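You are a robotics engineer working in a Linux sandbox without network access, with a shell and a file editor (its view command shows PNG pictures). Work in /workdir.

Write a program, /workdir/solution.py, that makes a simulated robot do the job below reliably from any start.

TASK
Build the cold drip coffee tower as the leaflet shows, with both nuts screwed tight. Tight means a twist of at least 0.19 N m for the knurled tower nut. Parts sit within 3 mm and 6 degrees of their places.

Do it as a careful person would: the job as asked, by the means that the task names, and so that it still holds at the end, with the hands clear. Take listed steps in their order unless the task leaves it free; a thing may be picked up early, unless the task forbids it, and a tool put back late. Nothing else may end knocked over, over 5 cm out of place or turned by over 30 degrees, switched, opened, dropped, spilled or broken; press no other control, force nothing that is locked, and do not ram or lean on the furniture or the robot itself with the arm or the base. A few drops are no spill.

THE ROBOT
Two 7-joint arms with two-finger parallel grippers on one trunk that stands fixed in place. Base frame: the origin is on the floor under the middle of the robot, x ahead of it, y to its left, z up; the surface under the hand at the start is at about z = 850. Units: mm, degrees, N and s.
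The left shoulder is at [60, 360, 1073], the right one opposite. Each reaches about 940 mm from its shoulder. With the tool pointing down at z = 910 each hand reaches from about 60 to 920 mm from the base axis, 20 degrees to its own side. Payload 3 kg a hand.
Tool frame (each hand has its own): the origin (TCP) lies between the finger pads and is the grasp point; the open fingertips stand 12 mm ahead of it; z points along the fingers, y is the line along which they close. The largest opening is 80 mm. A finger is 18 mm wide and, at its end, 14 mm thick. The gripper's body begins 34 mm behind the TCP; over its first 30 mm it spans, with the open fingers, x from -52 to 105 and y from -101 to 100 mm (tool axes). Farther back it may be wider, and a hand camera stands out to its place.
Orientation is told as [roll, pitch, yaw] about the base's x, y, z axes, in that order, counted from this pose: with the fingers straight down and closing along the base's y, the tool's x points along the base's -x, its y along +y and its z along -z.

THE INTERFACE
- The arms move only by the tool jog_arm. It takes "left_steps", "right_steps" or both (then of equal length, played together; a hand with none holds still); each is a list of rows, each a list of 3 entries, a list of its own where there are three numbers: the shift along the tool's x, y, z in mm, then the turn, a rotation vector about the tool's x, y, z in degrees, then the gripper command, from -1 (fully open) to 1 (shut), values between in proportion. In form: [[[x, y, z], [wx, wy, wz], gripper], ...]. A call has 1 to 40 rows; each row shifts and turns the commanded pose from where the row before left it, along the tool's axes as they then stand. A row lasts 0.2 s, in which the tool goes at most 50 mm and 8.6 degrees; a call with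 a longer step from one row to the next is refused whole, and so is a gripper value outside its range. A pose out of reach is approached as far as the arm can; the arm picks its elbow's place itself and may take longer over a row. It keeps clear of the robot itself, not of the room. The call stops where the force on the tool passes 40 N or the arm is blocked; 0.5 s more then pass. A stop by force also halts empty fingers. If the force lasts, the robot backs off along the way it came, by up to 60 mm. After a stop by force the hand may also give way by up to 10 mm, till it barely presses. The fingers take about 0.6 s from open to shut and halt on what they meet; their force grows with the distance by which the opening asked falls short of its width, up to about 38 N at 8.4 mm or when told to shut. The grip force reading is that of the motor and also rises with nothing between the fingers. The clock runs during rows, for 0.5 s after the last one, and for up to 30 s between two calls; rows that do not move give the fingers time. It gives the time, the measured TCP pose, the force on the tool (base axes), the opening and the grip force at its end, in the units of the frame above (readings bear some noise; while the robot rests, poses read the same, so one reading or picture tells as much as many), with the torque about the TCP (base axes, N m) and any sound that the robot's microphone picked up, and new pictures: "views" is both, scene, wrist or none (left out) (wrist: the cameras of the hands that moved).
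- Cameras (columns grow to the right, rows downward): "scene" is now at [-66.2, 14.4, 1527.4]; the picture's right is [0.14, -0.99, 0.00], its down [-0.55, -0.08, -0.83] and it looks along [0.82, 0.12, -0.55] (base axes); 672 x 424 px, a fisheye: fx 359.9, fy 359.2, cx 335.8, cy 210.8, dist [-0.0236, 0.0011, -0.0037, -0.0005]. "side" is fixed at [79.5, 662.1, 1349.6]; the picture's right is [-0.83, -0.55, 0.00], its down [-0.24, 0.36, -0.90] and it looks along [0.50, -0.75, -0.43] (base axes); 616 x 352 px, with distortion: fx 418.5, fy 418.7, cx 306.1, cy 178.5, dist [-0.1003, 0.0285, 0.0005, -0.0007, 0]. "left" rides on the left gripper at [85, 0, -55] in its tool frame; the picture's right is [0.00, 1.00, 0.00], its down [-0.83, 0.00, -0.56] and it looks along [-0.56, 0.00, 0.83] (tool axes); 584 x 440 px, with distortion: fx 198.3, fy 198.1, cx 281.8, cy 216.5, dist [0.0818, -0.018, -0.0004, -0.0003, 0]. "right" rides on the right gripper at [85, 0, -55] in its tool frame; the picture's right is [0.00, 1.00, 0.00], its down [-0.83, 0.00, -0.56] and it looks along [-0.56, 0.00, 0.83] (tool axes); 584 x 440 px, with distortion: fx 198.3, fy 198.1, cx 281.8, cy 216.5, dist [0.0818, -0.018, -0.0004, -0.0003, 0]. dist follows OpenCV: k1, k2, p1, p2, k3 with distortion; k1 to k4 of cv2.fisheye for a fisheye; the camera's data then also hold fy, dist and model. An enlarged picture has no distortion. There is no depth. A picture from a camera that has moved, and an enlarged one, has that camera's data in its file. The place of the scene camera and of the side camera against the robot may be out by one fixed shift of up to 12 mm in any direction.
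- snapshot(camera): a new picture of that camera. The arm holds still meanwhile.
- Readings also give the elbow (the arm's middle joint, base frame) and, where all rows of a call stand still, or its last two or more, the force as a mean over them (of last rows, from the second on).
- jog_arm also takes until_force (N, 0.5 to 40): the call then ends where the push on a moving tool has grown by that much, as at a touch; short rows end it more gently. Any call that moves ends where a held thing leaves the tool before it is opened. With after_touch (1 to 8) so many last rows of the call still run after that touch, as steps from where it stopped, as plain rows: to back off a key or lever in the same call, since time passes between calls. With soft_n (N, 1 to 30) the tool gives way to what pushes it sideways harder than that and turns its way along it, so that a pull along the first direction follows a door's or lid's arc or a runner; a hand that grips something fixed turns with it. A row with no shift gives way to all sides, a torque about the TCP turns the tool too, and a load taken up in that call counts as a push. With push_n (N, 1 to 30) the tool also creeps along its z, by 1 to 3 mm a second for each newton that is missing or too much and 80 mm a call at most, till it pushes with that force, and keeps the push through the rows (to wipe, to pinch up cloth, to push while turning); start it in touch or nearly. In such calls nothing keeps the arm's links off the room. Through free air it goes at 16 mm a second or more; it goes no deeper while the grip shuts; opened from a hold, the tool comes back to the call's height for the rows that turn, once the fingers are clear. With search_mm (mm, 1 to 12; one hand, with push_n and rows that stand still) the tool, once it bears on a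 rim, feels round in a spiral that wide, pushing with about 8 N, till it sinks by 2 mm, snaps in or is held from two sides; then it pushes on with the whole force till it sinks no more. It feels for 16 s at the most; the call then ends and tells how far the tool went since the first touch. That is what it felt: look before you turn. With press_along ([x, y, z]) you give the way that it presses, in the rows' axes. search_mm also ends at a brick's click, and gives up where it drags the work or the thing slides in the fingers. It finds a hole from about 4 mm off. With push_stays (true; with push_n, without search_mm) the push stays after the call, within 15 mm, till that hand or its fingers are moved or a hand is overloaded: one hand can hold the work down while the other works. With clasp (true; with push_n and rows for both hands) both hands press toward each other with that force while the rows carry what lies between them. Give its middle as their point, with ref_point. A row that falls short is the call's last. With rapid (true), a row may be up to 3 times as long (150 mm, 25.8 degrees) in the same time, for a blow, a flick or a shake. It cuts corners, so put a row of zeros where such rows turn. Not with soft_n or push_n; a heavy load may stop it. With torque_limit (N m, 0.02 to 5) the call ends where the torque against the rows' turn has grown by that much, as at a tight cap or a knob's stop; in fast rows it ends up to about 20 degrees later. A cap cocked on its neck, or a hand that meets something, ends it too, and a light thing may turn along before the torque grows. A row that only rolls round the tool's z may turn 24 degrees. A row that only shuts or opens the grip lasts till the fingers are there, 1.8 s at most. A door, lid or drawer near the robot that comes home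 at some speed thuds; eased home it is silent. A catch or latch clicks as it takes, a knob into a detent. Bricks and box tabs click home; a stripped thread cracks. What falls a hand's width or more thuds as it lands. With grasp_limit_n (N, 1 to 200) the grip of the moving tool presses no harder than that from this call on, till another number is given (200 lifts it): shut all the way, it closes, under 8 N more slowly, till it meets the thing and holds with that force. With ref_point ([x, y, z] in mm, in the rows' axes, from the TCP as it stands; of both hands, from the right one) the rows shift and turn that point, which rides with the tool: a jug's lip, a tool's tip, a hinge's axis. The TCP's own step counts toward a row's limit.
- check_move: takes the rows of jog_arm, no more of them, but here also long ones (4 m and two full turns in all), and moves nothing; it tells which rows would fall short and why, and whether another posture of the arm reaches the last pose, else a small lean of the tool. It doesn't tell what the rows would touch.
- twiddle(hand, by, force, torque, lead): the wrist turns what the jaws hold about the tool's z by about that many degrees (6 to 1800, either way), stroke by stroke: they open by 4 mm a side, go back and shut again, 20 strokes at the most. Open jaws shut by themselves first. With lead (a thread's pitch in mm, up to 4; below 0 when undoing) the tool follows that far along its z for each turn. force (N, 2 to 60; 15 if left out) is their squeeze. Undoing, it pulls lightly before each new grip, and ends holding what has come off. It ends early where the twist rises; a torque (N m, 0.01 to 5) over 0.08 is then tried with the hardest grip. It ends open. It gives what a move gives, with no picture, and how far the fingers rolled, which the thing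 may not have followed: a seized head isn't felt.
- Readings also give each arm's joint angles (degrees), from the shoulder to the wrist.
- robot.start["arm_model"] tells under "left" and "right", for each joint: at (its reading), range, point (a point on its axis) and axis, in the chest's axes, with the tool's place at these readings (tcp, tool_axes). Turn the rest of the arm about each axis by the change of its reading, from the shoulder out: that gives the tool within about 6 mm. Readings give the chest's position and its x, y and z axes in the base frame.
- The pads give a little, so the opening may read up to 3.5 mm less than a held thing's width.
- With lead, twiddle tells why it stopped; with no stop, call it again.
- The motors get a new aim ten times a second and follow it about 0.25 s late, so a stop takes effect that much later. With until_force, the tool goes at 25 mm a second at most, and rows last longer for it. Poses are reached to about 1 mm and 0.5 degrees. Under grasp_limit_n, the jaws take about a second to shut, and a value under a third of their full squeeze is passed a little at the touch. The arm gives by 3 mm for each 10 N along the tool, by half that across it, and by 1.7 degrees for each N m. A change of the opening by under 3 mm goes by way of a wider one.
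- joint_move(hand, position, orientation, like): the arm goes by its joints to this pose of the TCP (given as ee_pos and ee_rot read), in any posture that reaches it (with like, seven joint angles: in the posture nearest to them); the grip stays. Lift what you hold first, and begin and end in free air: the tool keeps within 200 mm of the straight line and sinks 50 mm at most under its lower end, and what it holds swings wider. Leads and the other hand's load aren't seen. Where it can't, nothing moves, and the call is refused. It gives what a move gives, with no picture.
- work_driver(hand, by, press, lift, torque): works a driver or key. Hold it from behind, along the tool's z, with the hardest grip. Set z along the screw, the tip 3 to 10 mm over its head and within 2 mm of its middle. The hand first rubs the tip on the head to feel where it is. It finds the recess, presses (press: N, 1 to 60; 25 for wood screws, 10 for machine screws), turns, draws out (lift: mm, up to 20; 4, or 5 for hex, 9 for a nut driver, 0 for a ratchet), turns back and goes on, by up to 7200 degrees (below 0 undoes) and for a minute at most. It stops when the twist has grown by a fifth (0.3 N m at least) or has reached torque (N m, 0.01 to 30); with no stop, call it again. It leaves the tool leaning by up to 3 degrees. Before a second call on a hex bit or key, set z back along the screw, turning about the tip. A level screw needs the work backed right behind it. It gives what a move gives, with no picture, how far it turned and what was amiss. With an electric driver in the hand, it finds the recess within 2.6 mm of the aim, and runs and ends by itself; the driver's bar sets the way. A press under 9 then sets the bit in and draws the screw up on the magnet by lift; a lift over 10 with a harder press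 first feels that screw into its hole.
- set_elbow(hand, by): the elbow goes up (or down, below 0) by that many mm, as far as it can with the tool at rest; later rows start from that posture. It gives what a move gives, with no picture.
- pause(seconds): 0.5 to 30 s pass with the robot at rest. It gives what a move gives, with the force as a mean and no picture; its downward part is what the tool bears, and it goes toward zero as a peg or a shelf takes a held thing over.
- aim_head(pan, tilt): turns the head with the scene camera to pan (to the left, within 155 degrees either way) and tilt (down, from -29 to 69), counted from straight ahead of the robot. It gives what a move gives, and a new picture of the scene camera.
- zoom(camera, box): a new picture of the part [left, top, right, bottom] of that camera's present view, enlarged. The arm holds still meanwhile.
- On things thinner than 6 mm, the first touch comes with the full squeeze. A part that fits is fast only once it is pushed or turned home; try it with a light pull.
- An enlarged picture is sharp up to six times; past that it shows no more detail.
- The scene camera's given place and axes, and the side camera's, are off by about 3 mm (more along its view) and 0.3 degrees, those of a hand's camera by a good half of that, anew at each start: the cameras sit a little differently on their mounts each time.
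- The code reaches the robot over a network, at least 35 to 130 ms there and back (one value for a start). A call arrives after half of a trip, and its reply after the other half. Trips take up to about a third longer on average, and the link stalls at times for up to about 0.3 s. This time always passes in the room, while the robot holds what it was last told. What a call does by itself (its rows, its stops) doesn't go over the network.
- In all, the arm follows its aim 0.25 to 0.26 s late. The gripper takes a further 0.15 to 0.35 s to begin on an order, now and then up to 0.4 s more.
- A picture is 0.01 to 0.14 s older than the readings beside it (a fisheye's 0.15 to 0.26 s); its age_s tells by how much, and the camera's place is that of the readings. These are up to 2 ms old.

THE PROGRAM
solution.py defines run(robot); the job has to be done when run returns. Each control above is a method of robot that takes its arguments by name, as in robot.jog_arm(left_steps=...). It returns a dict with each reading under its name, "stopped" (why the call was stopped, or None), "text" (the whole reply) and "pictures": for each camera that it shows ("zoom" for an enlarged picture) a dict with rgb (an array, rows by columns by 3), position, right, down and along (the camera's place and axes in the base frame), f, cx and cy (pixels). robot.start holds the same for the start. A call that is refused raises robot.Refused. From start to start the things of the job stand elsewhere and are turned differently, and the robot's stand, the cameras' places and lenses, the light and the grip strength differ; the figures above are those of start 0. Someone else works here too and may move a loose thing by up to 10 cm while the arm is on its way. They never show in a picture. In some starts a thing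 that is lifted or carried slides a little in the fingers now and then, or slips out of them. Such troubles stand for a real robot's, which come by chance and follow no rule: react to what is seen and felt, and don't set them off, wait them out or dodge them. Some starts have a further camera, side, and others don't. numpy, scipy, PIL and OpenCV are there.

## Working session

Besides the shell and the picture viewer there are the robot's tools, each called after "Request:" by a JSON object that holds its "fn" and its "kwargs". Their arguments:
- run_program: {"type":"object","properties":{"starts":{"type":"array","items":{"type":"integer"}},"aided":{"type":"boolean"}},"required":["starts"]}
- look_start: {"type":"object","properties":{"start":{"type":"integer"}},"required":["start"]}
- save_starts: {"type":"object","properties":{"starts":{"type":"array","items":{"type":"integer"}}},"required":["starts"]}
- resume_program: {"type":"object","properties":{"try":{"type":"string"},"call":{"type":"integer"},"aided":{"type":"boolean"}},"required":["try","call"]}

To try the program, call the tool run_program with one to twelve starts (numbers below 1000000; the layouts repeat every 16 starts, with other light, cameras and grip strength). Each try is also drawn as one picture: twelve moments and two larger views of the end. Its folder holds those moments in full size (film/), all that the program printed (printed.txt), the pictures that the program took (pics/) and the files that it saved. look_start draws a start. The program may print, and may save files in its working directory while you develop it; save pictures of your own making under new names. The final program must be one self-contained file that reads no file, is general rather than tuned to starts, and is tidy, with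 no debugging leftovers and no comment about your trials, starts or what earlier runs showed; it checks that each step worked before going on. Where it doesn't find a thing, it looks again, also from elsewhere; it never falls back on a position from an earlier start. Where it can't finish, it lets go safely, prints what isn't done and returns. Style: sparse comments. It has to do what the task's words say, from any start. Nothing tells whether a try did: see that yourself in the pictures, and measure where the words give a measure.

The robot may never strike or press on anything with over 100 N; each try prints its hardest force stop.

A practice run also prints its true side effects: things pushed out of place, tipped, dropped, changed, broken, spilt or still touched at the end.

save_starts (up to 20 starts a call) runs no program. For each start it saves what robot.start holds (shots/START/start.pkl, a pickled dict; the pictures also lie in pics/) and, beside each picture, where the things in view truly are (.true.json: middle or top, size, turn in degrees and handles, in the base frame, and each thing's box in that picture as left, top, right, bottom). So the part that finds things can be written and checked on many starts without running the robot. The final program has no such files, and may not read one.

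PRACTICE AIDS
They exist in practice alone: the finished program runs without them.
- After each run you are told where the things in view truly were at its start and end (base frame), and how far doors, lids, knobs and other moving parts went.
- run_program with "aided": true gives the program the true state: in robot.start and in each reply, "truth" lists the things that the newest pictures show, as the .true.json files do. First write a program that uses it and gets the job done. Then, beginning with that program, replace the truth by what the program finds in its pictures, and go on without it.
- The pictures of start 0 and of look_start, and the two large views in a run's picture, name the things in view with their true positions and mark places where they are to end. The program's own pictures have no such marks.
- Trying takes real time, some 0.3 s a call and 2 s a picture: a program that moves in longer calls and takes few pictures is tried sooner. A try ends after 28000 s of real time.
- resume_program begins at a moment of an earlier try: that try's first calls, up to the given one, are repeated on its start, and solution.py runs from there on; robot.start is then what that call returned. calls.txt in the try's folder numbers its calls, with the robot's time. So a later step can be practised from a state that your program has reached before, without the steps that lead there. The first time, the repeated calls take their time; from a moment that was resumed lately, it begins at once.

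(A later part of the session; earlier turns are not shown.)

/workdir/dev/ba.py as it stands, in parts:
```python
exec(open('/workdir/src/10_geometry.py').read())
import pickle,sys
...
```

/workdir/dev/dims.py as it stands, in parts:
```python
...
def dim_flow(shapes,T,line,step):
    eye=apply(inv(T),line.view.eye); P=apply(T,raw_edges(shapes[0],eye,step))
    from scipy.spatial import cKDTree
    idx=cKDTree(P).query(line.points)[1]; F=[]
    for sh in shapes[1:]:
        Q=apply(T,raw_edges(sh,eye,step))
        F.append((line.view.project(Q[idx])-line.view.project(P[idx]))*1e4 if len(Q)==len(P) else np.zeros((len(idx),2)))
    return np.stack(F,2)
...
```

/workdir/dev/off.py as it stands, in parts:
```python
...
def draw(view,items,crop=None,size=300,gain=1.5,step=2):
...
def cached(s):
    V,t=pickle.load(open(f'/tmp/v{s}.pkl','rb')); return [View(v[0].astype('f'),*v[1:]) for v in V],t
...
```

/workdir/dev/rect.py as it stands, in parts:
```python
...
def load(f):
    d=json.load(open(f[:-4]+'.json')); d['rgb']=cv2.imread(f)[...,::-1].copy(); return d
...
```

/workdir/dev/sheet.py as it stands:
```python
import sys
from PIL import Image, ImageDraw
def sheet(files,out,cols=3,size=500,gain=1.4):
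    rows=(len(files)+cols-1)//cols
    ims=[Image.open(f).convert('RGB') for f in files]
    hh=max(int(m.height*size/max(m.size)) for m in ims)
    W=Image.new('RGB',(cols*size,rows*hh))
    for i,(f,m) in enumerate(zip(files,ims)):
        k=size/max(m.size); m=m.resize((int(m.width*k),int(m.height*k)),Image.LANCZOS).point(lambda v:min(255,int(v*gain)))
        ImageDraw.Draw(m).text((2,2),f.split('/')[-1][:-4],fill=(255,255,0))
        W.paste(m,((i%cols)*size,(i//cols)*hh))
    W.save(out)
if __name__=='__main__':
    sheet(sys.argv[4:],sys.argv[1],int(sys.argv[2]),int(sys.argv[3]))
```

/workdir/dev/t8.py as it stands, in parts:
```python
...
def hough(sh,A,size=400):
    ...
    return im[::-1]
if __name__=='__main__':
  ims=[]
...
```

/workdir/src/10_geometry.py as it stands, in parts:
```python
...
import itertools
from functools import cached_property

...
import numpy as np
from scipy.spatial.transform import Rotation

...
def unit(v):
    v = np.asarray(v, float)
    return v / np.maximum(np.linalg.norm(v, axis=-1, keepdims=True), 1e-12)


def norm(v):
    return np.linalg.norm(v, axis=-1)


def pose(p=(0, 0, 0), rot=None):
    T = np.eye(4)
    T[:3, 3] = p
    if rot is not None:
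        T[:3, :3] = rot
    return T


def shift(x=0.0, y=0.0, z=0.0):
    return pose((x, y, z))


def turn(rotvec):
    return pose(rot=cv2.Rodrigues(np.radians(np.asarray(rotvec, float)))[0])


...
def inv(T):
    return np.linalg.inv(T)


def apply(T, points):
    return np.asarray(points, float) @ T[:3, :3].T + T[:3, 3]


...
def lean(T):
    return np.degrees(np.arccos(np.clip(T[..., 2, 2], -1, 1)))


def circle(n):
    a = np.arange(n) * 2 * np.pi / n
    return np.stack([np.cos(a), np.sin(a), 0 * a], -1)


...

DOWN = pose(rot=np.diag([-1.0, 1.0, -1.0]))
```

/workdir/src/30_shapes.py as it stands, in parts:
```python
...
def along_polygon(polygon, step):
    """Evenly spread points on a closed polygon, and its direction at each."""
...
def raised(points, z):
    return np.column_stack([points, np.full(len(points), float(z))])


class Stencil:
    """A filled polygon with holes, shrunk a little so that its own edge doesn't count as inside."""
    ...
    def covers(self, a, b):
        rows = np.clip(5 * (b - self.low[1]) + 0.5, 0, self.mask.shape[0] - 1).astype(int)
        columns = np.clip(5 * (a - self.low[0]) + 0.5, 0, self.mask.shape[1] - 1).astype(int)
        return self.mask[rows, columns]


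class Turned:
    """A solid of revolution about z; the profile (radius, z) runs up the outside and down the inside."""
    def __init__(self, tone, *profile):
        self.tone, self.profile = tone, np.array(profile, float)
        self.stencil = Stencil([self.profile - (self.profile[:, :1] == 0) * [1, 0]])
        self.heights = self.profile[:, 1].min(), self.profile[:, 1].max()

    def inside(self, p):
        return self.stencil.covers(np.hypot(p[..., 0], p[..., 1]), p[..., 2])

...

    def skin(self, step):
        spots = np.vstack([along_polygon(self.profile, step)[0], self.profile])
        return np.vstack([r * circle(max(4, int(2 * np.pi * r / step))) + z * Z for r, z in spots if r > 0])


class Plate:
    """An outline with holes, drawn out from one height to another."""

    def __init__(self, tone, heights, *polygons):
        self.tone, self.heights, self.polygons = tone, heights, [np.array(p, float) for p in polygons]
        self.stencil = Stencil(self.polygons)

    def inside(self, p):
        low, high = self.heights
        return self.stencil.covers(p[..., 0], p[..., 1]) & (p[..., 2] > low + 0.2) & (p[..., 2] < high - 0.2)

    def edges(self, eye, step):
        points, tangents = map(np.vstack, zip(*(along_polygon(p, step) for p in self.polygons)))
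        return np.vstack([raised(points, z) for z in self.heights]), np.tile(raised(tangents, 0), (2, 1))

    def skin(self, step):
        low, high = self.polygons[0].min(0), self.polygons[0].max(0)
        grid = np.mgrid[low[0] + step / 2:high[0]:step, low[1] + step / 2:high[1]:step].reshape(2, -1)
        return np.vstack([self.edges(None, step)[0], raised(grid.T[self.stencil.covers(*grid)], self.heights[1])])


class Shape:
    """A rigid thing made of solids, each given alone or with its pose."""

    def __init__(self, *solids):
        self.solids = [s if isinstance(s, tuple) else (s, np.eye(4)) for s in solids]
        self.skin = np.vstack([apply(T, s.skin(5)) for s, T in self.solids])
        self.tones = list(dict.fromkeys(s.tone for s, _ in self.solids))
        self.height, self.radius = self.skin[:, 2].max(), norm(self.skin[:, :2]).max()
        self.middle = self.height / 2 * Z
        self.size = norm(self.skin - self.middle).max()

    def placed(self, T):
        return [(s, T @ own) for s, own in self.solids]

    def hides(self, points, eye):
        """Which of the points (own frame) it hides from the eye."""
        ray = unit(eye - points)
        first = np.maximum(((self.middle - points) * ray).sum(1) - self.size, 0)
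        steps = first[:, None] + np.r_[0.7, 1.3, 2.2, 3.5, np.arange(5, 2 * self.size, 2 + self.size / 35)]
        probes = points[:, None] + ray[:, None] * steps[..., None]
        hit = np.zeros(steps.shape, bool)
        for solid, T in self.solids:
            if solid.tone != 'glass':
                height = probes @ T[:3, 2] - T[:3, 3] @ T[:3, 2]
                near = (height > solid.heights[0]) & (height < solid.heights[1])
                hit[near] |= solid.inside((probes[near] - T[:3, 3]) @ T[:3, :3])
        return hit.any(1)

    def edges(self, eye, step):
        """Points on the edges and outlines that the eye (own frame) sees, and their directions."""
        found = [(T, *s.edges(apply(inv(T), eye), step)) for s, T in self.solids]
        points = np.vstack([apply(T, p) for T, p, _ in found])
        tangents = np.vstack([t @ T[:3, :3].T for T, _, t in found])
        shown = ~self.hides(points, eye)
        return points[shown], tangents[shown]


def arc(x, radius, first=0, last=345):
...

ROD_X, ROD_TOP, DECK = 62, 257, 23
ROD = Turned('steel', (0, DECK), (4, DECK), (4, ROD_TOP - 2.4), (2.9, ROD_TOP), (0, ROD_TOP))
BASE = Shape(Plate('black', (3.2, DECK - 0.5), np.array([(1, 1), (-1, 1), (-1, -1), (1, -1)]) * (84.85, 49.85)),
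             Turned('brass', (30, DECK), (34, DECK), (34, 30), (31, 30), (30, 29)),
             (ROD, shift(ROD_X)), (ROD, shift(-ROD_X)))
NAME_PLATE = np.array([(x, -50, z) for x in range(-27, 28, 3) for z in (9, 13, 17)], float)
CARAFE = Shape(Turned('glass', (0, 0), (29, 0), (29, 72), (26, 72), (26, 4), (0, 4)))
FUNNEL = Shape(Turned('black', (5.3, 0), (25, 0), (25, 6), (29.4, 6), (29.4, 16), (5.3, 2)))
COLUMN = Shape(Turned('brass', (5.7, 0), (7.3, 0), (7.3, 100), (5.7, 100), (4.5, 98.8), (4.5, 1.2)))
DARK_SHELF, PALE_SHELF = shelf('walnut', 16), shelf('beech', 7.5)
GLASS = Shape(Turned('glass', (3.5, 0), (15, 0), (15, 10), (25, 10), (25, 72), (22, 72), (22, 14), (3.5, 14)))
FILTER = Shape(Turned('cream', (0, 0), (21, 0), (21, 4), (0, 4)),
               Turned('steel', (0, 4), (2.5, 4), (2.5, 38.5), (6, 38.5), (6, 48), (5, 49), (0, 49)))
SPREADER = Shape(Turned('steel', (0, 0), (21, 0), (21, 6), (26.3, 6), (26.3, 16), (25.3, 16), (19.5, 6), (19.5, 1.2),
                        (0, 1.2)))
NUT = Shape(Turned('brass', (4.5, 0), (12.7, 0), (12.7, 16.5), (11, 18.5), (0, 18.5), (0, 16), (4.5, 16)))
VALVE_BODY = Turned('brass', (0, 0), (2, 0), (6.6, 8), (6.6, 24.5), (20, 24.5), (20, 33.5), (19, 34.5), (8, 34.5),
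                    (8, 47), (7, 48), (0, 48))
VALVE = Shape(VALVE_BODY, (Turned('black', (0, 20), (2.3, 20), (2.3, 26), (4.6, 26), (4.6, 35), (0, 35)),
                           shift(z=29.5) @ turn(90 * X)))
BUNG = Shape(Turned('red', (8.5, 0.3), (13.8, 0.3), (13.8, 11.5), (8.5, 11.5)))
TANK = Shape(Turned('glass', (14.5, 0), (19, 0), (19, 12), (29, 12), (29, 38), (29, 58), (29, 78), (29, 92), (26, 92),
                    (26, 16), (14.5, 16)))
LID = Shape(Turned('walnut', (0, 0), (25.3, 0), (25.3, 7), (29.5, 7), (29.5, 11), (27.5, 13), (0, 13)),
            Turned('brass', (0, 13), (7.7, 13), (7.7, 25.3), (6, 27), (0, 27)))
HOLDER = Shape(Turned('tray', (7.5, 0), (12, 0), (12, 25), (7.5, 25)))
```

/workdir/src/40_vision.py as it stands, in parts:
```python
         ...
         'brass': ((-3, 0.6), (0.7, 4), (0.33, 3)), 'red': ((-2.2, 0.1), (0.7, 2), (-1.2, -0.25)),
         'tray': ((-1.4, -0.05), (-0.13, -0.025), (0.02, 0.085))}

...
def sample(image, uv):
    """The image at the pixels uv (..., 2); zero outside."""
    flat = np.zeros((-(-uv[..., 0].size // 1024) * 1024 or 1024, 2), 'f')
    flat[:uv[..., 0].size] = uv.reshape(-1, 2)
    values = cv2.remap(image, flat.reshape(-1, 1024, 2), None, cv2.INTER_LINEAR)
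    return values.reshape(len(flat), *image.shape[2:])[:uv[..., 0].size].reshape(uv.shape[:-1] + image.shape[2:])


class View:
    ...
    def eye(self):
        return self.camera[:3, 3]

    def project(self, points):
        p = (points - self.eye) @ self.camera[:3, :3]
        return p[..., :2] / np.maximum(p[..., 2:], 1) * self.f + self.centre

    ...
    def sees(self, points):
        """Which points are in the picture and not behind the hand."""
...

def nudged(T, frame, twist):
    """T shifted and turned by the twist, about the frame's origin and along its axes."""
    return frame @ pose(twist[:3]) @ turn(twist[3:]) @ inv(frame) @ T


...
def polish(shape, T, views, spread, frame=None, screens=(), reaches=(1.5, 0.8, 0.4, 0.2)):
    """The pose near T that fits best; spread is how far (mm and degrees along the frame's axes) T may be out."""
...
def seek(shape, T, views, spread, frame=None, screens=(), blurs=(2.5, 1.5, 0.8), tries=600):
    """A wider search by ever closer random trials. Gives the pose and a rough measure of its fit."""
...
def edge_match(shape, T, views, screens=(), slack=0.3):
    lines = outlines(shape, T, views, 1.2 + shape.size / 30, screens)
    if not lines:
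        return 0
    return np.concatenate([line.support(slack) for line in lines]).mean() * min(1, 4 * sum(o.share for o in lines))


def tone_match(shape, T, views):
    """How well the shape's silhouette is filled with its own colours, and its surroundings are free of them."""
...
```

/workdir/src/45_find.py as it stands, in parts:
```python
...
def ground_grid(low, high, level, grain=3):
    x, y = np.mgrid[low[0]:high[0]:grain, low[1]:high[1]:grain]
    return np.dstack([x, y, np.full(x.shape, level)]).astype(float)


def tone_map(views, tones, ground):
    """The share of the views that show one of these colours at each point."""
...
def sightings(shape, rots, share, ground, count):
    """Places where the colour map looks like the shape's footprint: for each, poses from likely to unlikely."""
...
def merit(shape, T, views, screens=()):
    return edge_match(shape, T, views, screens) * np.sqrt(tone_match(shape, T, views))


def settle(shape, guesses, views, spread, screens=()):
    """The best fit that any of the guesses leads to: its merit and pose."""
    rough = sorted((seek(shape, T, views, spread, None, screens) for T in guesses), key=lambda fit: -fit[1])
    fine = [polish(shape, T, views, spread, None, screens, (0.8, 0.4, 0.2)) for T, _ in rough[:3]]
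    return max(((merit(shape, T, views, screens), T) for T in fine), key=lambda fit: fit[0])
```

```bash
cd /workdir; python3 - <<'E'
s=open('src/10_geometry.py').read()
s=s.replace("from functools import cached_property","from dataclasses import dataclass\nfrom functools import cache, cached_property").replace("from scipy.spatial.transform","from scipy.spatial import cKDTree\nfrom scipy.spatial.transform")
s=s.replace('''DOWN = pose(''','''def align(a, b):
    """The least turn that takes direction a to b."""
    axis = np.cross(a, b)
    return turn(unit(axis) * np.degrees(np.arctan2(norm(axis), np.dot(a, b))))


def about(point, T):
    return pose(point) @ T @ pose(-np.asarray(point))


def thinned(points, grain):
    return points[np.unique(np.floor(points[:, :3] / grain) @ (1, 1e3, 1e6), return_index=True)[1]]


def as_balls(points, radius=0):
    return np.column_stack([points, np.full(len(points), float(radius))])


DOWN = pose(''')
open('src/10_geometry.py','w').write(s)

s=open('src/30_shapes.py').read()
a=s.index('class Shape'); b=s.index('def arc')
s=s[:a]+'''class Shape:
    """A rigid thing made of solids, each given alone or with its pose."""

    def __init__(self, *solids):
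        self.solids = [s if isinstance(s, tuple) else (s, np.eye(4)) for s in solids]
        self.skin = np.vstack([apply(T, s.skin) for s, T in self.solids])
        self.tones = list(dict.fromkeys(s.tone for s, _ in self.solids))
        self.height, self.radius = self.skin[:, 2].max(), norm(self.skin[:, :2]).max()
        self.middle = self.height / 2 * Z
        self.size = norm(self.skin - self.middle).max()

    def placed(self, T):
        return [(s, T @ own) for s, own in self.solids]

    def hides(self, points, eye):
        """Which of the points (own frame) it hides from the eye."""
        hidden = np.zeros(len(points), bool)
        for solid, T in self.solids:
            if solid.tone != 'glass':
                start, ray = apply(inv(T), points), unit(eye - points) @ T[:3, :3] + 1e-9
                a, b = (solid.bounds[:, None] - start) / ray
                enter, leave = np.maximum(np.minimum(a, b).max(1), 0.6), np.maximum(a, b).min(1)
                cut = (enter < leave) & ~hidden
                steps = np.linspace(enter[cut], leave[cut], 24, axis=1)[..., None]
                hidden[cut] = solid.inside(start[cut, None] + steps * ray[cut, None]).any(1)
        return hidden

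    def edges(self, eye, step):
        """Points on the edges and outlines that the eye (own frame) sees, and their directions."""
        found = [(T, *s.edges(apply(inv(T), eye), step)) for s, T in self.solids]
        points = np.vstack([apply(T, p) for T, p, _ in found])
        tangents = np.vstack([t @ T[:3, :3].T for T, _, t in found])
        shown = ~self.hides(points, eye)
        return points[shown], tangents[shown]


'''+s[b:]
s=s.replace('''        self.heights = self.profile[:, 1].min(), self.profile[:, 1].max()
''','''        spots = np.vstack([self.profile, along_polygon(self.profile, 6)[0]])
        self.skin = np.vstack([r * circle(4 * int(1 + r / 3.5)) + z * Z for r, z in spots if r > 0])
        self.bounds = np.array([self.skin.min(0), self.skin.max(0)])
''')
a=s.index('\n    def skin(self, step):\n        spots'); b=s.index('\n\nclass Plate'); s=s[:a]+s[b:]
a=s.index('\n    def skin(self, step):\n        low'); b=s.index('\n\nclass Shape'); s=s[:a]+s[b:]
s=s.replace('''        self.stencil = Stencil(self.polygons)
''','''        self.stencil = Stencil(self.polygons)
        rim = self.edges(None, 5)[0]
        low, high = self.bounds = np.array([rim.min(0), rim.max(0)])
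        grid = np.mgrid[low[0] + 3:high[0]:6, low[1] + 3:high[1]:6].reshape(2, -1)
        self.skin = np.vstack([rim, raised(grid.T[self.stencil.covers(*grid)], heights[1])])
''')
s=s.replace("VALVE_BODY = Turned('brass', (0, 0), (2, 0), (6.6, 8), (6.6, 24.5), (20, 24.5), (20, 33.5), (19, 34.5), (8, 34.5),\n                    (8, 47), (7, 48), (0, 48))",
"VALVE_BODY = Shape(Turned('brass', (0, 0), (2, 0), (6.6, 8), (6.6, 24.5), (20, 24.5), (20, 33.5), (19, 34.5), (8, 34.5),\n                          (8, 47), (7, 48), (0, 48)))")
a=s.index('VALVE = Shape'); b=s.index('BUNG =')
s=s[:a]+'''KNOB = Shape(Turned('black', (0, 0), (4.6, 0), (4.6, 9), (0, 9)))
KNOB_PLACE = shift(0, -26, 29.5) @ turn(90 * X)
VALVE = Shape(*VALVE_BODY.solids, *KNOB.placed(KNOB_PLACE))
'''+s[b:]
s=s.rstrip()+'''


@dataclass(eq=False)
class Kind:
    name: str
    shape: Shape
    usual: float  # the merit of a clear sighting
    grips: tuple  # width and height of the places to hold it, the best first
    leans: tuple = ()  # how it can lie when it has fallen over
    period: int = 0  # the turn after which it looks the same; 0 if it is round
    reversible: bool = False


KINDS = {kind.name: kind for kind in (
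    Kind('base', BASE, 0.54, (), period=180),
    Kind('holder', HOLDER, 0.5, ()),
    Kind('carafe', CARAFE, 0.38, ((58, 61), (58, 66), (58, 38)), (90, 180)),
    Kind('funnel', FUNNEL, 0.54, ((58.8, 16.2), (58.8, 19), (58.8, 11), (58.8, 4)), (180,)),
    Kind('column', COLUMN, 0.53, ((14.6, 89), (14.6, 95), (14.6, 72)), (90,), reversible=True),
    Kind('dark shelf', DARK_SHELF, 0.5, ((60, 7), (60, 11)), period=180, reversible=True),
    Kind('pale shelf', PALE_SHELF, 0.6, ((60, 7), (60, 11)), period=180, reversible=True),
    Kind('grounds glass', GLASS, 0.31, ((50, 61), (50, 66), (50, 38)), (90, 180)),
    Kind('filter', FILTER, 0.5, ((12, 48), (12, 44)), (109,)),
    Kind('spreader', SPREADER, 0.5, ((52.6, 16.2), (52.6, 19), (52.6, 11), (52.6, 4)), (180,)),
    Kind('nut', NUT, 0.56, ((25.4, 13), (25.4, 16), (25.4, 19), (25.4, 9), (25.4, 4)), (90, 180)),
    Kind('valve', VALVE, 0.47, ((16, 45), (16, 48), (16, 50), (40, 32), (13.2, 13)), (28, 53, 131, 180), period=360),
    Kind('bung', BUNG, 0.62, ((27.6, 11), (27.6, 13.5), (27.6, 16), (27.6, 6)), (90,), reversible=True),
    Kind('tank', TANK, 0.27, ((58, 81), (58, 86), (58, 50)), (90, 180)),
    Kind('lid', LID, 0.5, ((15.4, 24), (15.4, 27.5), (59, 10)), (147, 180)))}


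@dataclass(eq=False)
class Part:
    kind: Kind
    pose: np.ndarray
    seat: np.ndarray = None  # its pose on the tower's base, once it is built in

    @property
    def middle(self):
        return apply(self.pose, self.kind.shape.middle)

    @property
    def skin(self):
        return apply(self.pose, self.kind.shape.skin)


'''
s=s.replace("ROD_X, ROD_TOP, DECK = 62, 257, 23","ROD_X, ROD_TOP, DECK, TRAY = 62, 257, 23, 8")
open('src/30_shapes.py','w').write(s)

s=open('src/45_find.py').read()
a=s.index('def settle')
s=s[:a]+'''def settle(shape, guesses, views, spread, screens=()):
    """The best fit that any of the guesses leads to: its merit and pose."""
    frames = [T @ pose(shape.middle) for T in guesses]
    rough = [(*seek(shape, T, views, spread, frame, screens), frame) for T, frame in zip(guesses, frames)]
    fine = [polish(shape, T, views, spread, frame, screens, (0.8, 0.4, 0.2))
            for T, _, frame in sorted(rough, key=lambda fit: -fit[1])[:3]]
    return max(((merit(shape, T, views, screens), T) for T in fine), key=lambda fit: fit[0])


def find_knob(T, views, screens=()):
    """The valve's pose, spun to where its knob shows, and how clearly it does."""
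    spins = [T @ turn(angle * Z) for angle in range(0, 360, 8)]
    screens = (*screens, (VALVE_BODY, T))
    scores = [edge_match(KNOB, S @ KNOB_PLACE, views, screens, 1) * tone_match(KNOB, S @ KNOB_PLACE, views) for S in spins]
    T = spins[np.argmax(scores)]
    knob = polish(KNOB, T @ KNOB_PLACE, views, (FIXED,) * 5 + (4,), T, screens)
    return knob @ inv(KNOB_PLACE), max(scores)


def fit_loose(kind, guesses, views, level, screens=(), slack=4):
    """The pose of a part that lies about, and how sure that is (about 1 for a clear sighting)."""
    shape = VALVE_BODY if kind.shape is VALVE else kind.shape
    tilt = 0.1 if shape is BASE else min(14, 70 * slack / shape.size)
    spin = 1.5 * slack if kind.period == 180 else FIXED
    score, T = settle(shape, guesses, views, (slack, slack, slack, tilt, tilt, spin), screens)
    if lean(T) < 16 and not kind.period:
        flat = about(apply(T, shape.middle), align(T[:3, 2], Z)) @ T
        for height in (level, level + TRAY):
            if abs(flat[2, 3] - height) < 6:
                fit = settle(shape, [shift(z=height - flat[2, 3]) @ flat], views, (2, 2, 0.4, 0.1, 0.1, FIXED), screens)
                if fit[0] > 0.92 * score:
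                    score, T = fit
    if kind.shape is VALVE and score > 0.4 * kind.usual:
        spun, clarity = find_knob(T, views, screens)
        T = spun if clarity > 0.12 else T
    return score / kind.usual, T


def candidates(kind, views, ground, count, screens=(), fallen=False):
    """Possible poses of that kind of part over the ground grid, each with how sure it is."""
    shape = VALVE_BODY if kind.shape is VALVE else kind.shape
    found = []
    for tilt in kind.leans if fallen else (0,):
        spins = range(0, 180, 10) if kind.period == 180 else range(0, 360, 20) if tilt % 180 else (0,)
        rots = [turn(spin * Z) @ turn(tilt * Y) for spin in spins]
        heights = apply(rots[0], shape.solids[0][0].skin)[:, 2] - apply(rots[0], shape.skin)[:, 2].min()
        foot = 0 if shape is BASE else 12 if kind.period == 180 else TRAY / 2
        tones = ['shade'] if shape is HOLDER else shape.tones[:2]
        share = tone_map(views, tones, ground + (foot + np.percentile(heights, 65)) * Z)
        for guesses in sightings(shape, rots, share, ground + foot * Z, count):
            found.append(fit_loose(kind, guesses[:7 if tilt else 2], views, ground[0, 0, 2], screens))
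    return found


def overlap(a, b):
    reach = [min(p.kind.shape.radius, 30) for p in (a, b)]
    if norm(a.middle - b.middle) > a.kind.shape.size + b.kind.shape.size:
        return False
    cores = [apply(p.pose, np.linspace(0.25, 0.75, 5)[:, None] * p.kind.shape.height * Z) for p in (a, b)]
    return norm(cores[0][:, None] - cores[1]).min() < 0.7 * sum(reach)


def identify(kinds, views, ground, known, screens=()):
    """As many of the listed kinds of part as the views show, apart from the known parts."""
    offers, found = [], {}
    for fallen in (False, True):
        for kind in dict.fromkeys(kinds):
            sure = sum(part.kind is kind and score > 0.75 for part, score in found.items())
            if sure < kinds.count(kind) or kind.shape is VALVE:
                count = 7 if kind.shape in (NUT, COLUMN) else 4 if kind.shape.tones == ['glass'] else 3
                offers += [(score * (0.92 if fallen else 1), Part(kind, T))
                           for score, T in candidates(kind, views, ground, count, screens, fallen)]
        found = {}
        for score, part in sorted(offers, key=lambda offer: -offer[0]):
            if (score > 0.52 and sum(p.kind is part.kind for p in found) < kinds.count(part.kind)
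                    and not any(overlap(part, other) for other in (*known, *found))):
                found[part] = score
    return list(found)


def name_plate_shows(T, views):
    """The most brass that any view shows where the name plate should be."""
    points = apply(T, NAME_PLATE)
    facing = [v for v in views if unit(v.eye - points[0]) @ T[:3, 1] < -0.2 and v.sees(points).mean() > 0.8]
    shares = [np.mean(sample(v.colour, v.project(points))[:, 1] > 0.45) for v in facing]
    return np.mean(shares) if shares else 0.35


class Terrain:
    """The heights of the trays, and of whatever else is on the counter but is not one of the parts."""

    def __init__(self, views, ground, parts):
        self.ground, self.level = ground, ground[0, 0, 2]
        covered = np.zeros(ground.shape[:2], 'B')
        for part in parts:
            cv2.fillConvexPoly(covered, cv2.convexHull(self.cells(part.skin)[:, ::-1].astype(np.int32)), 1)
        self.heights = np.zeros(covered.shape, 'f')
        tray = (tone_map(views, ['tray'], ground + TRAY * Z) > 0.55).astype('B')
        tray = cv2.morphologyEx(cv2.morphologyEx(tray, cv2.MORPH_OPEN, np.ones((4, 4))), cv2.MORPH_CLOSE, np.ones((9, 9)))
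        for contour in cv2.findContours(tray, cv2.RETR_EXTERNAL, cv2.CHAIN_APPROX_SIMPLE)[0]:
            if cv2.contourArea(contour) > 1500:
                box = np.rint(cv2.boxPoints(cv2.minAreaRect(contour))).astype(np.int32)
                cv2.fillConvexPoly(self.heights, box, TRAY)
                for ends in sorted(zip(box, np.roll(box, 1, 0)), key=lambda side: norm(side[0] - side[1]))[:2]:
                    cv2.line(self.heights, *ends, 2 * TRAY, 2)
        self.other, standing = np.zeros(covered.shape, 'f'), cv2.dilate(covered, np.ones((7, 7))) == 0
        standing &= (self.heights == 0) & (cv2.blur(tone_map(views, ['sink'], ground), (15, 15)) < 0.5)
        self.bare = tone_map(views, ['counter', 'tray'], ground) > 0.25
        for height in (10, 30, 60, 100, 150):
            standing &= tone_map(views, ['counter', 'tray'], ground + 0.6 * height * Z) < 0.1
            self.other[cv2.morphologyEx(standing.astype('B'), cv2.MORPH_OPEN, np.ones((7, 7))) > 0] = height

    def cells(self, points):
        index = np.rint((points - self.ground[0, 0])[:, :2] / norm(self.ground[1, 0] - self.ground[0, 0]))
        return np.clip(index, 0, np.subtract(self.ground.shape[:2], 1)).astype(int)


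'''
open('src/45_find.py','w').write(s)
s=open('src/40_vision.py').read()
s=s.replace("""(0.02, 0.085))}""","""(0.02, 0.085)), 'shade': ((-4, -0.75), (-0.3, 0), (-0.05, 0.2)),
         'counter': ((-0.8, 0.6), (-0.06, 0.045), (-0.035, 0.04)), 'sink': ((-1.3, -0.22), (0.05, 0.3), (-0.02, 0.12))}""")
s=s.replace("def nudged(","FIXED = 0.01\n\n\ndef nudged(",1)
open('src/40_vision.py','w').write(s)
E
cat > dev/t9.py <<'E'
exec(open('/workdir/dev/off.py').read())
cv2.setNumThreads(1)
NM={'tower base':'base','glass carafe':'carafe','carafe funnel':'funnel','brass column':'column','filter disc':'filter','drip spreader':'spreader','drip valve':'valve','tank bung':'bung','water tank':'tank','tank lid':'lid'}
for s in map(int,sys.argv[1].split(',')):
    V,tr=cached(s); t0=time.time(); g=ground_grid((270,-620),(1020,620),850)
    sc,B=max(candidates(KINDS['base'],V,g,3),key=lambda f:f[0]); base=Part(KINDS['base'],B)
    ks=[k for n,k in KINDS.items() if n!='base']+[KINDS['nut']]+[KINDS['column']]*3
    P=identify(ks,V,g,[base],[(BASE,B)]); t1=time.time(); o=[]
    for t in tr:
        n=NM.get(t['name'],t['name']); c=[p for p in P+[base] if p.kind.name==n]
        if not c: o.append('MISSING '+n); continue
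        mid=lambda p:p.middle-(7.5*p.pose[:3,1] if n=='valve' else 0)
        p=min(c,key=lambda p:norm(mid(p)-t['centre'])); e=norm(mid(p)-t['centre'])
        if e>2.3 or abs(lean(p.pose)-t['tilt'])>3: o.append(f"{n} {e:.1f} {lean(p.pose):.0f}/{t['tilt']}")
    G=Terrain(V,g,P+[base])
    print(s,len(P),f'{t1-t0:.0f}s {time.time()-t1:.0f}s',o,[(p.kind.name[0],*p.middle.round().astype(int).tolist(),round(lean(p.pose))) for p in P if p.kind.name in('nut','holder')],flush=True)
    im=np.dstack([np.where(G.other>0,80+G.other,0),G.heights*12,G.bare*70]).astype('B')
    for p in P+[base]: im[tuple(G.cells(p.skin).T)]=255
    cv2.imwrite(f'/tmp/g{s:02d}.png',im[::-1,::-1,::-1])
    pickle.dump(([(p.kind.name,p.pose) for p in P],B,vars(G)),open(f'/tmp/w{s}.pkl','wb'))
E
cat > dev/both.sh <<'E'
export OMP_NUM_THREADS=1 OPENBLAS_NUM_THREADS=1; f=$1; shift
python3 $f 0,1,2,3,4,5,6 "$@" > /tmp/a 2>&1 & python3 $f 7,8,9,10,12,13 "$@" > /tmp/b 2>&1; wait; cat /tmp/a /tmp/b
E
bash dev/both.sh dev/t9.py;  python3 dev/sheet.py pics/s.png 4 413 /tmp/g??.png
```

```text
0 17 24s 3s ['lid 3.0 13/17'] [('n', 609, 357, 858, 0), ('n', 550, 31, 858, 0)]
1 17 22s 3s ['valve 1.6 3/0', 'lid 1.3 16/19'] [('n', 362, 143, 858, 0), ('n', 491, 50, 858, 0)]
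2 16 21s 2s ['MISSING tank'] [('n', 496, -19, 858, 0), ('n', 562, 12, 858, 0)]
3 17 20s 2s ['valve 2.5 27/29'] [('n', 460, -33, 858, 0), ('n', 673, 58, 866, 0)]
4 17 21s 2s ['dark shelf 2.5 0/0', 'bung 2.4 0/0'] [('n', 382, 117, 858, 0), ('n', 719, 221, 858, 0)]
5 17 19s 2s ['pale shelf 1.7 3/0', 'valve 14.1 52/51'] [('n', 324, -58, 858, 0), ('n', 436, 307, 859, 0)]
6 17 20s 3s ['filter 2.5 0/0'] [('n', 672, 388, 859, 0), ('n', 489, 40, 859, 0)]
7 17 23s 3s ['bung 2.4 0/0'] [('n', 402, 201, 859, 0), ('n', 589, 148, 863, 28)]
8 17 22s 3s [] [('n', 519, 72, 858, 0), ('n', 687, 385, 863, 18)]
9 17 23s 2s ['grounds glass 9.7 19/0'] [('n', 501, 66, 859, 0), ('n', 539, 330, 863, 44)]
10 17 21s 2s [] [('n', 573, 458, 860, 0), ('n', 872, 326, 858, 0)]
12 17 19s 2s ['valve 12.4 54/53'] [('n', 398, 277, 859, 0), ('n', 787, 176, 859, 0)]
13 17 21s 2s ['tank 2.7 6/5', 'lid 2.3 16/19'] [('n', 515, 442, 859, 0), ('n', 555, 153, 867, 0)]
```

View /workdir/pics/s.png

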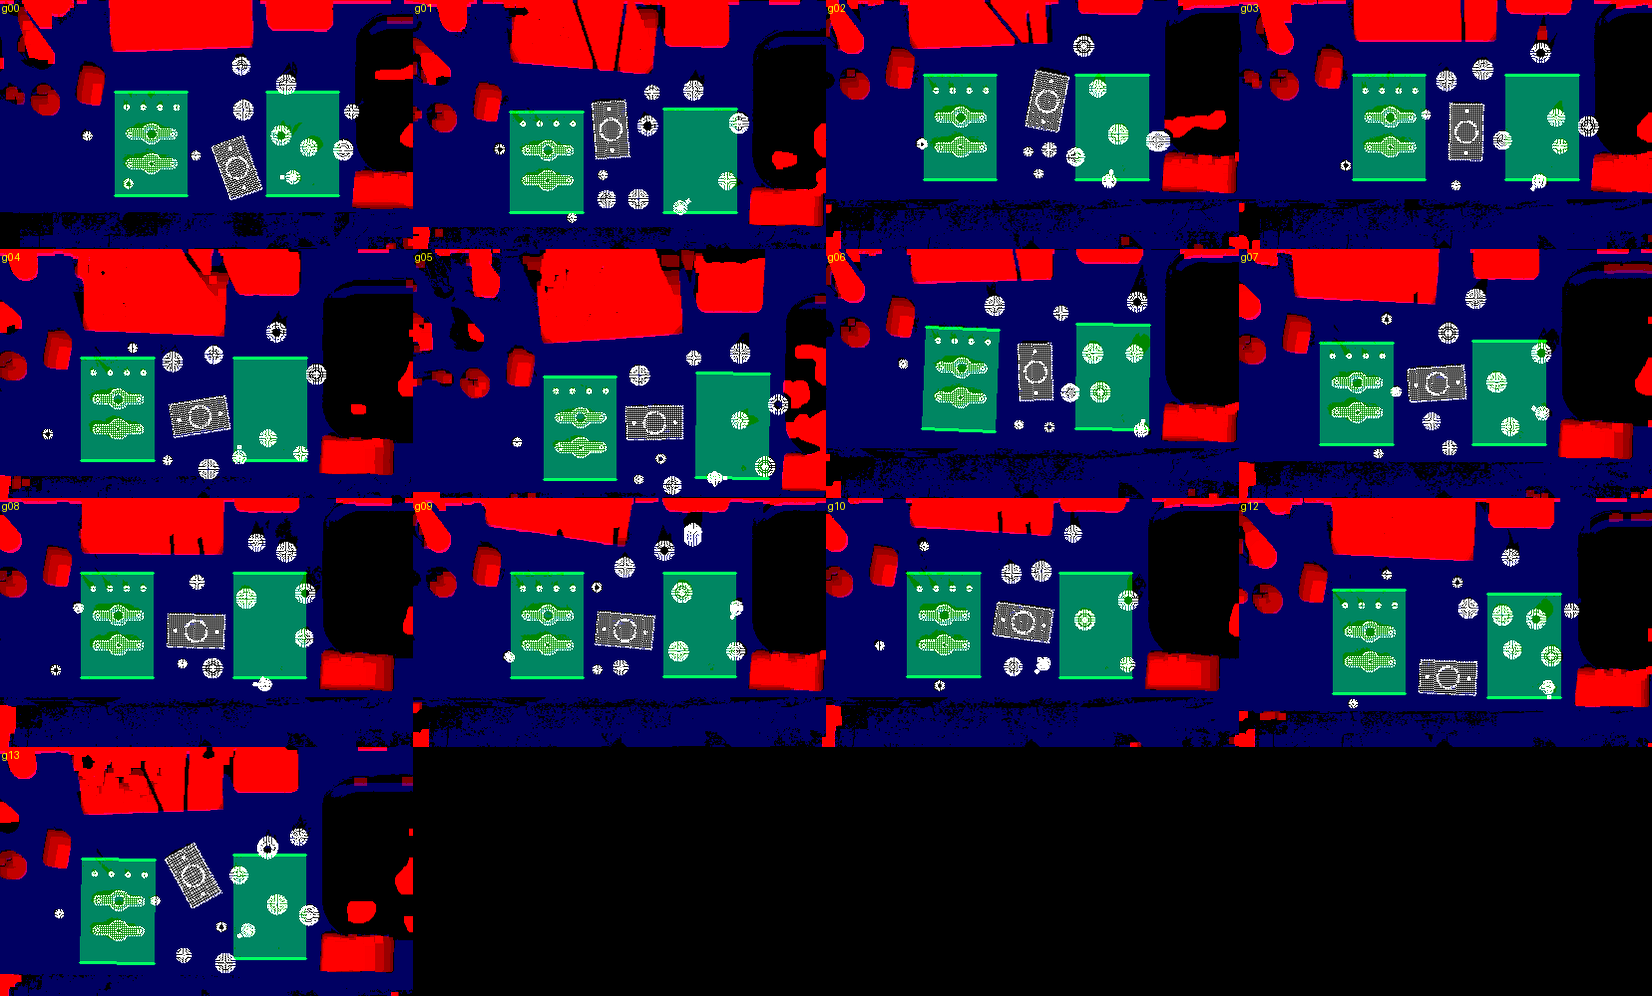

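```bash
cd /workdir; cat > dev/t1.py <<'E'
exec(open('/workdir/dev/t8.py').read().split("if __name__")[0])
ims=[]
for s,n in ((5,'valve'),(12,'valve'),(9,'nut'),(7,'nut')):
    V,t=cached(s); P,B,G=pickle.load(open(f'/tmp/w{s}.pkl','rb')); T=[T for k,T in P if k==n][-1]; sh=KINDS[n].shape
    V=sorted([v for v in V if v.sees(T[None,:3,3])[0]],key=lambda v:norm(v.eye-T[:3,3]))
    ims+=[draw(v,[(sh,T)],(apply(T,sh.middle),sh.size*1.3),size=260,step=4) for v in V[:3]]
    if n=='valve': print(find_knob(T,V)[1])
V,t=cached(8); m,T=max((settle(HOLDER,[shift(x,y,858)],V,(6,6,.1,.1,.1,.01)) for x in(505,515,525) for y in(-310,-320,-330)),key=lambda f:f[0]); print(m,T[:3,3],edge_match(HOLDER,T,V))
ims+=[draw(v,[(HOLDER,T)],(T[:3,3]+12*Z,40),size=260,step=4) for v in V[3:]]+[hough(HOLDER,[(v,T) for v in V[3:]],200)]
grid(ims,6)
E
python3 dev/t1.py
```

```text
0.10421673145904448
0.10177245400174696
0.034335309124300585 [ 498.59 -298.59  858.  ] 0.06640447
(7.5,-3.0):0.06 (12.25,19.25):0.05 (5.75,1.25):0.05 (11.75,-1.75):0.05 (12.75,2.0):0.05 (8.0,27.75):0.04 (14.5,10.25):0.04 (11.0,12.25):0.04 (9.0,4.75):0.04 (3.25,18.5):0.04 (7.75,11.0):0.04 (10.5,23.5):0.03
```

View /workdir/pics/s.png

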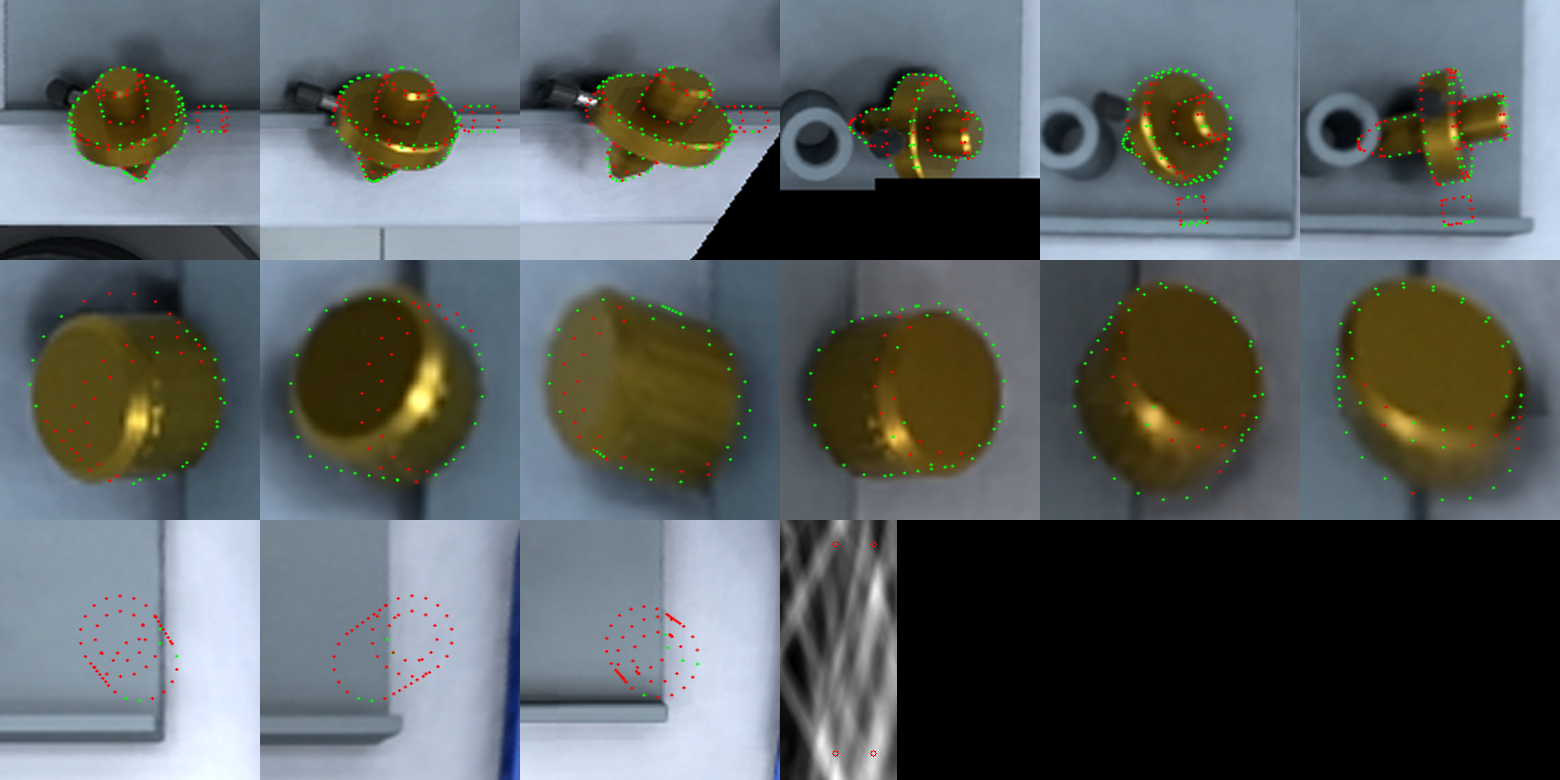

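```bash
cd /workdir; cat > dev/t1.py <<'E'
exec(open('/workdir/dev/t8.py').read().split("if __name__")[0])
ims=[];A=[]
for s in(8,9,7,10):
    V,t=cached(s); P,B,G=pickle.load(open(f'/tmp/w{s}.pkl','rb')); c=G['ground'][G['heights']>0]; c=c[c[:,1]<-150].min(0)
    m,T=max((settle(HOLDER,[shift(c[0]+x,c[1]+y,858)],V,(6,6,.1,.1,.1,.01)) for x in(25,35,45) for y in(55,65,75,85)),key=lambda f:f[0]); print(m,T[:3,3]-c,edge_match(HOLDER,T,V),[sample(v.colour,v.project(apply(T,[[0,0,22],[0,30,0]]))).round(2).tolist() for v in V[4:5]])
    A+=[(v,T) for v in V if v.sees(T[None,:3,3])[0]]
ims+=[draw(v,[(HOLDER,T)],(T[:3,3]+12*Z,40),size=260,step=4) for v in V[3:]]+[hough(HOLDER,A,200)]
grid(ims,4)
E
python3 dev/t1.py
```

```text
0.1215357185449169 [33.77 76.92  7.87] 0.5962646 [[[-2.009999990463257, -0.3400000035762787, 0.029999999329447746], [-0.4300000071525574, -0.05999999865889549, 0.05000000074505806]]]
0.10402285183206388 [31.25 77.78  7.92] 0.59140885 [[[-2.25, -0.36000001430511475, 0.09000000357627869], [-0.46000000834465027, -0.07000000029802322, 0.07000000029802322]]]
0.2030355492045222 [31.63 79.92  7.9 ] 0.52001536 [[[-1.8600000143051147, -0.25999999046325684, 0.17000000178813934], [-0.9700000286102295, -0.07000000029802322, 0.03999999910593033]]]
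0.1375351951318677 [33.74 77.31  7.89] 0.6055275 [[[-2.1500000953674316, -0.30000001192092896, 0.18000000715255737], [-0.38999998569488525, -0.05999999865889549, 0.05999999865889549]]]
(7.75,24.75):0.70 (12.75,25.25):0.48 (12.75,-0.75):0.28
```

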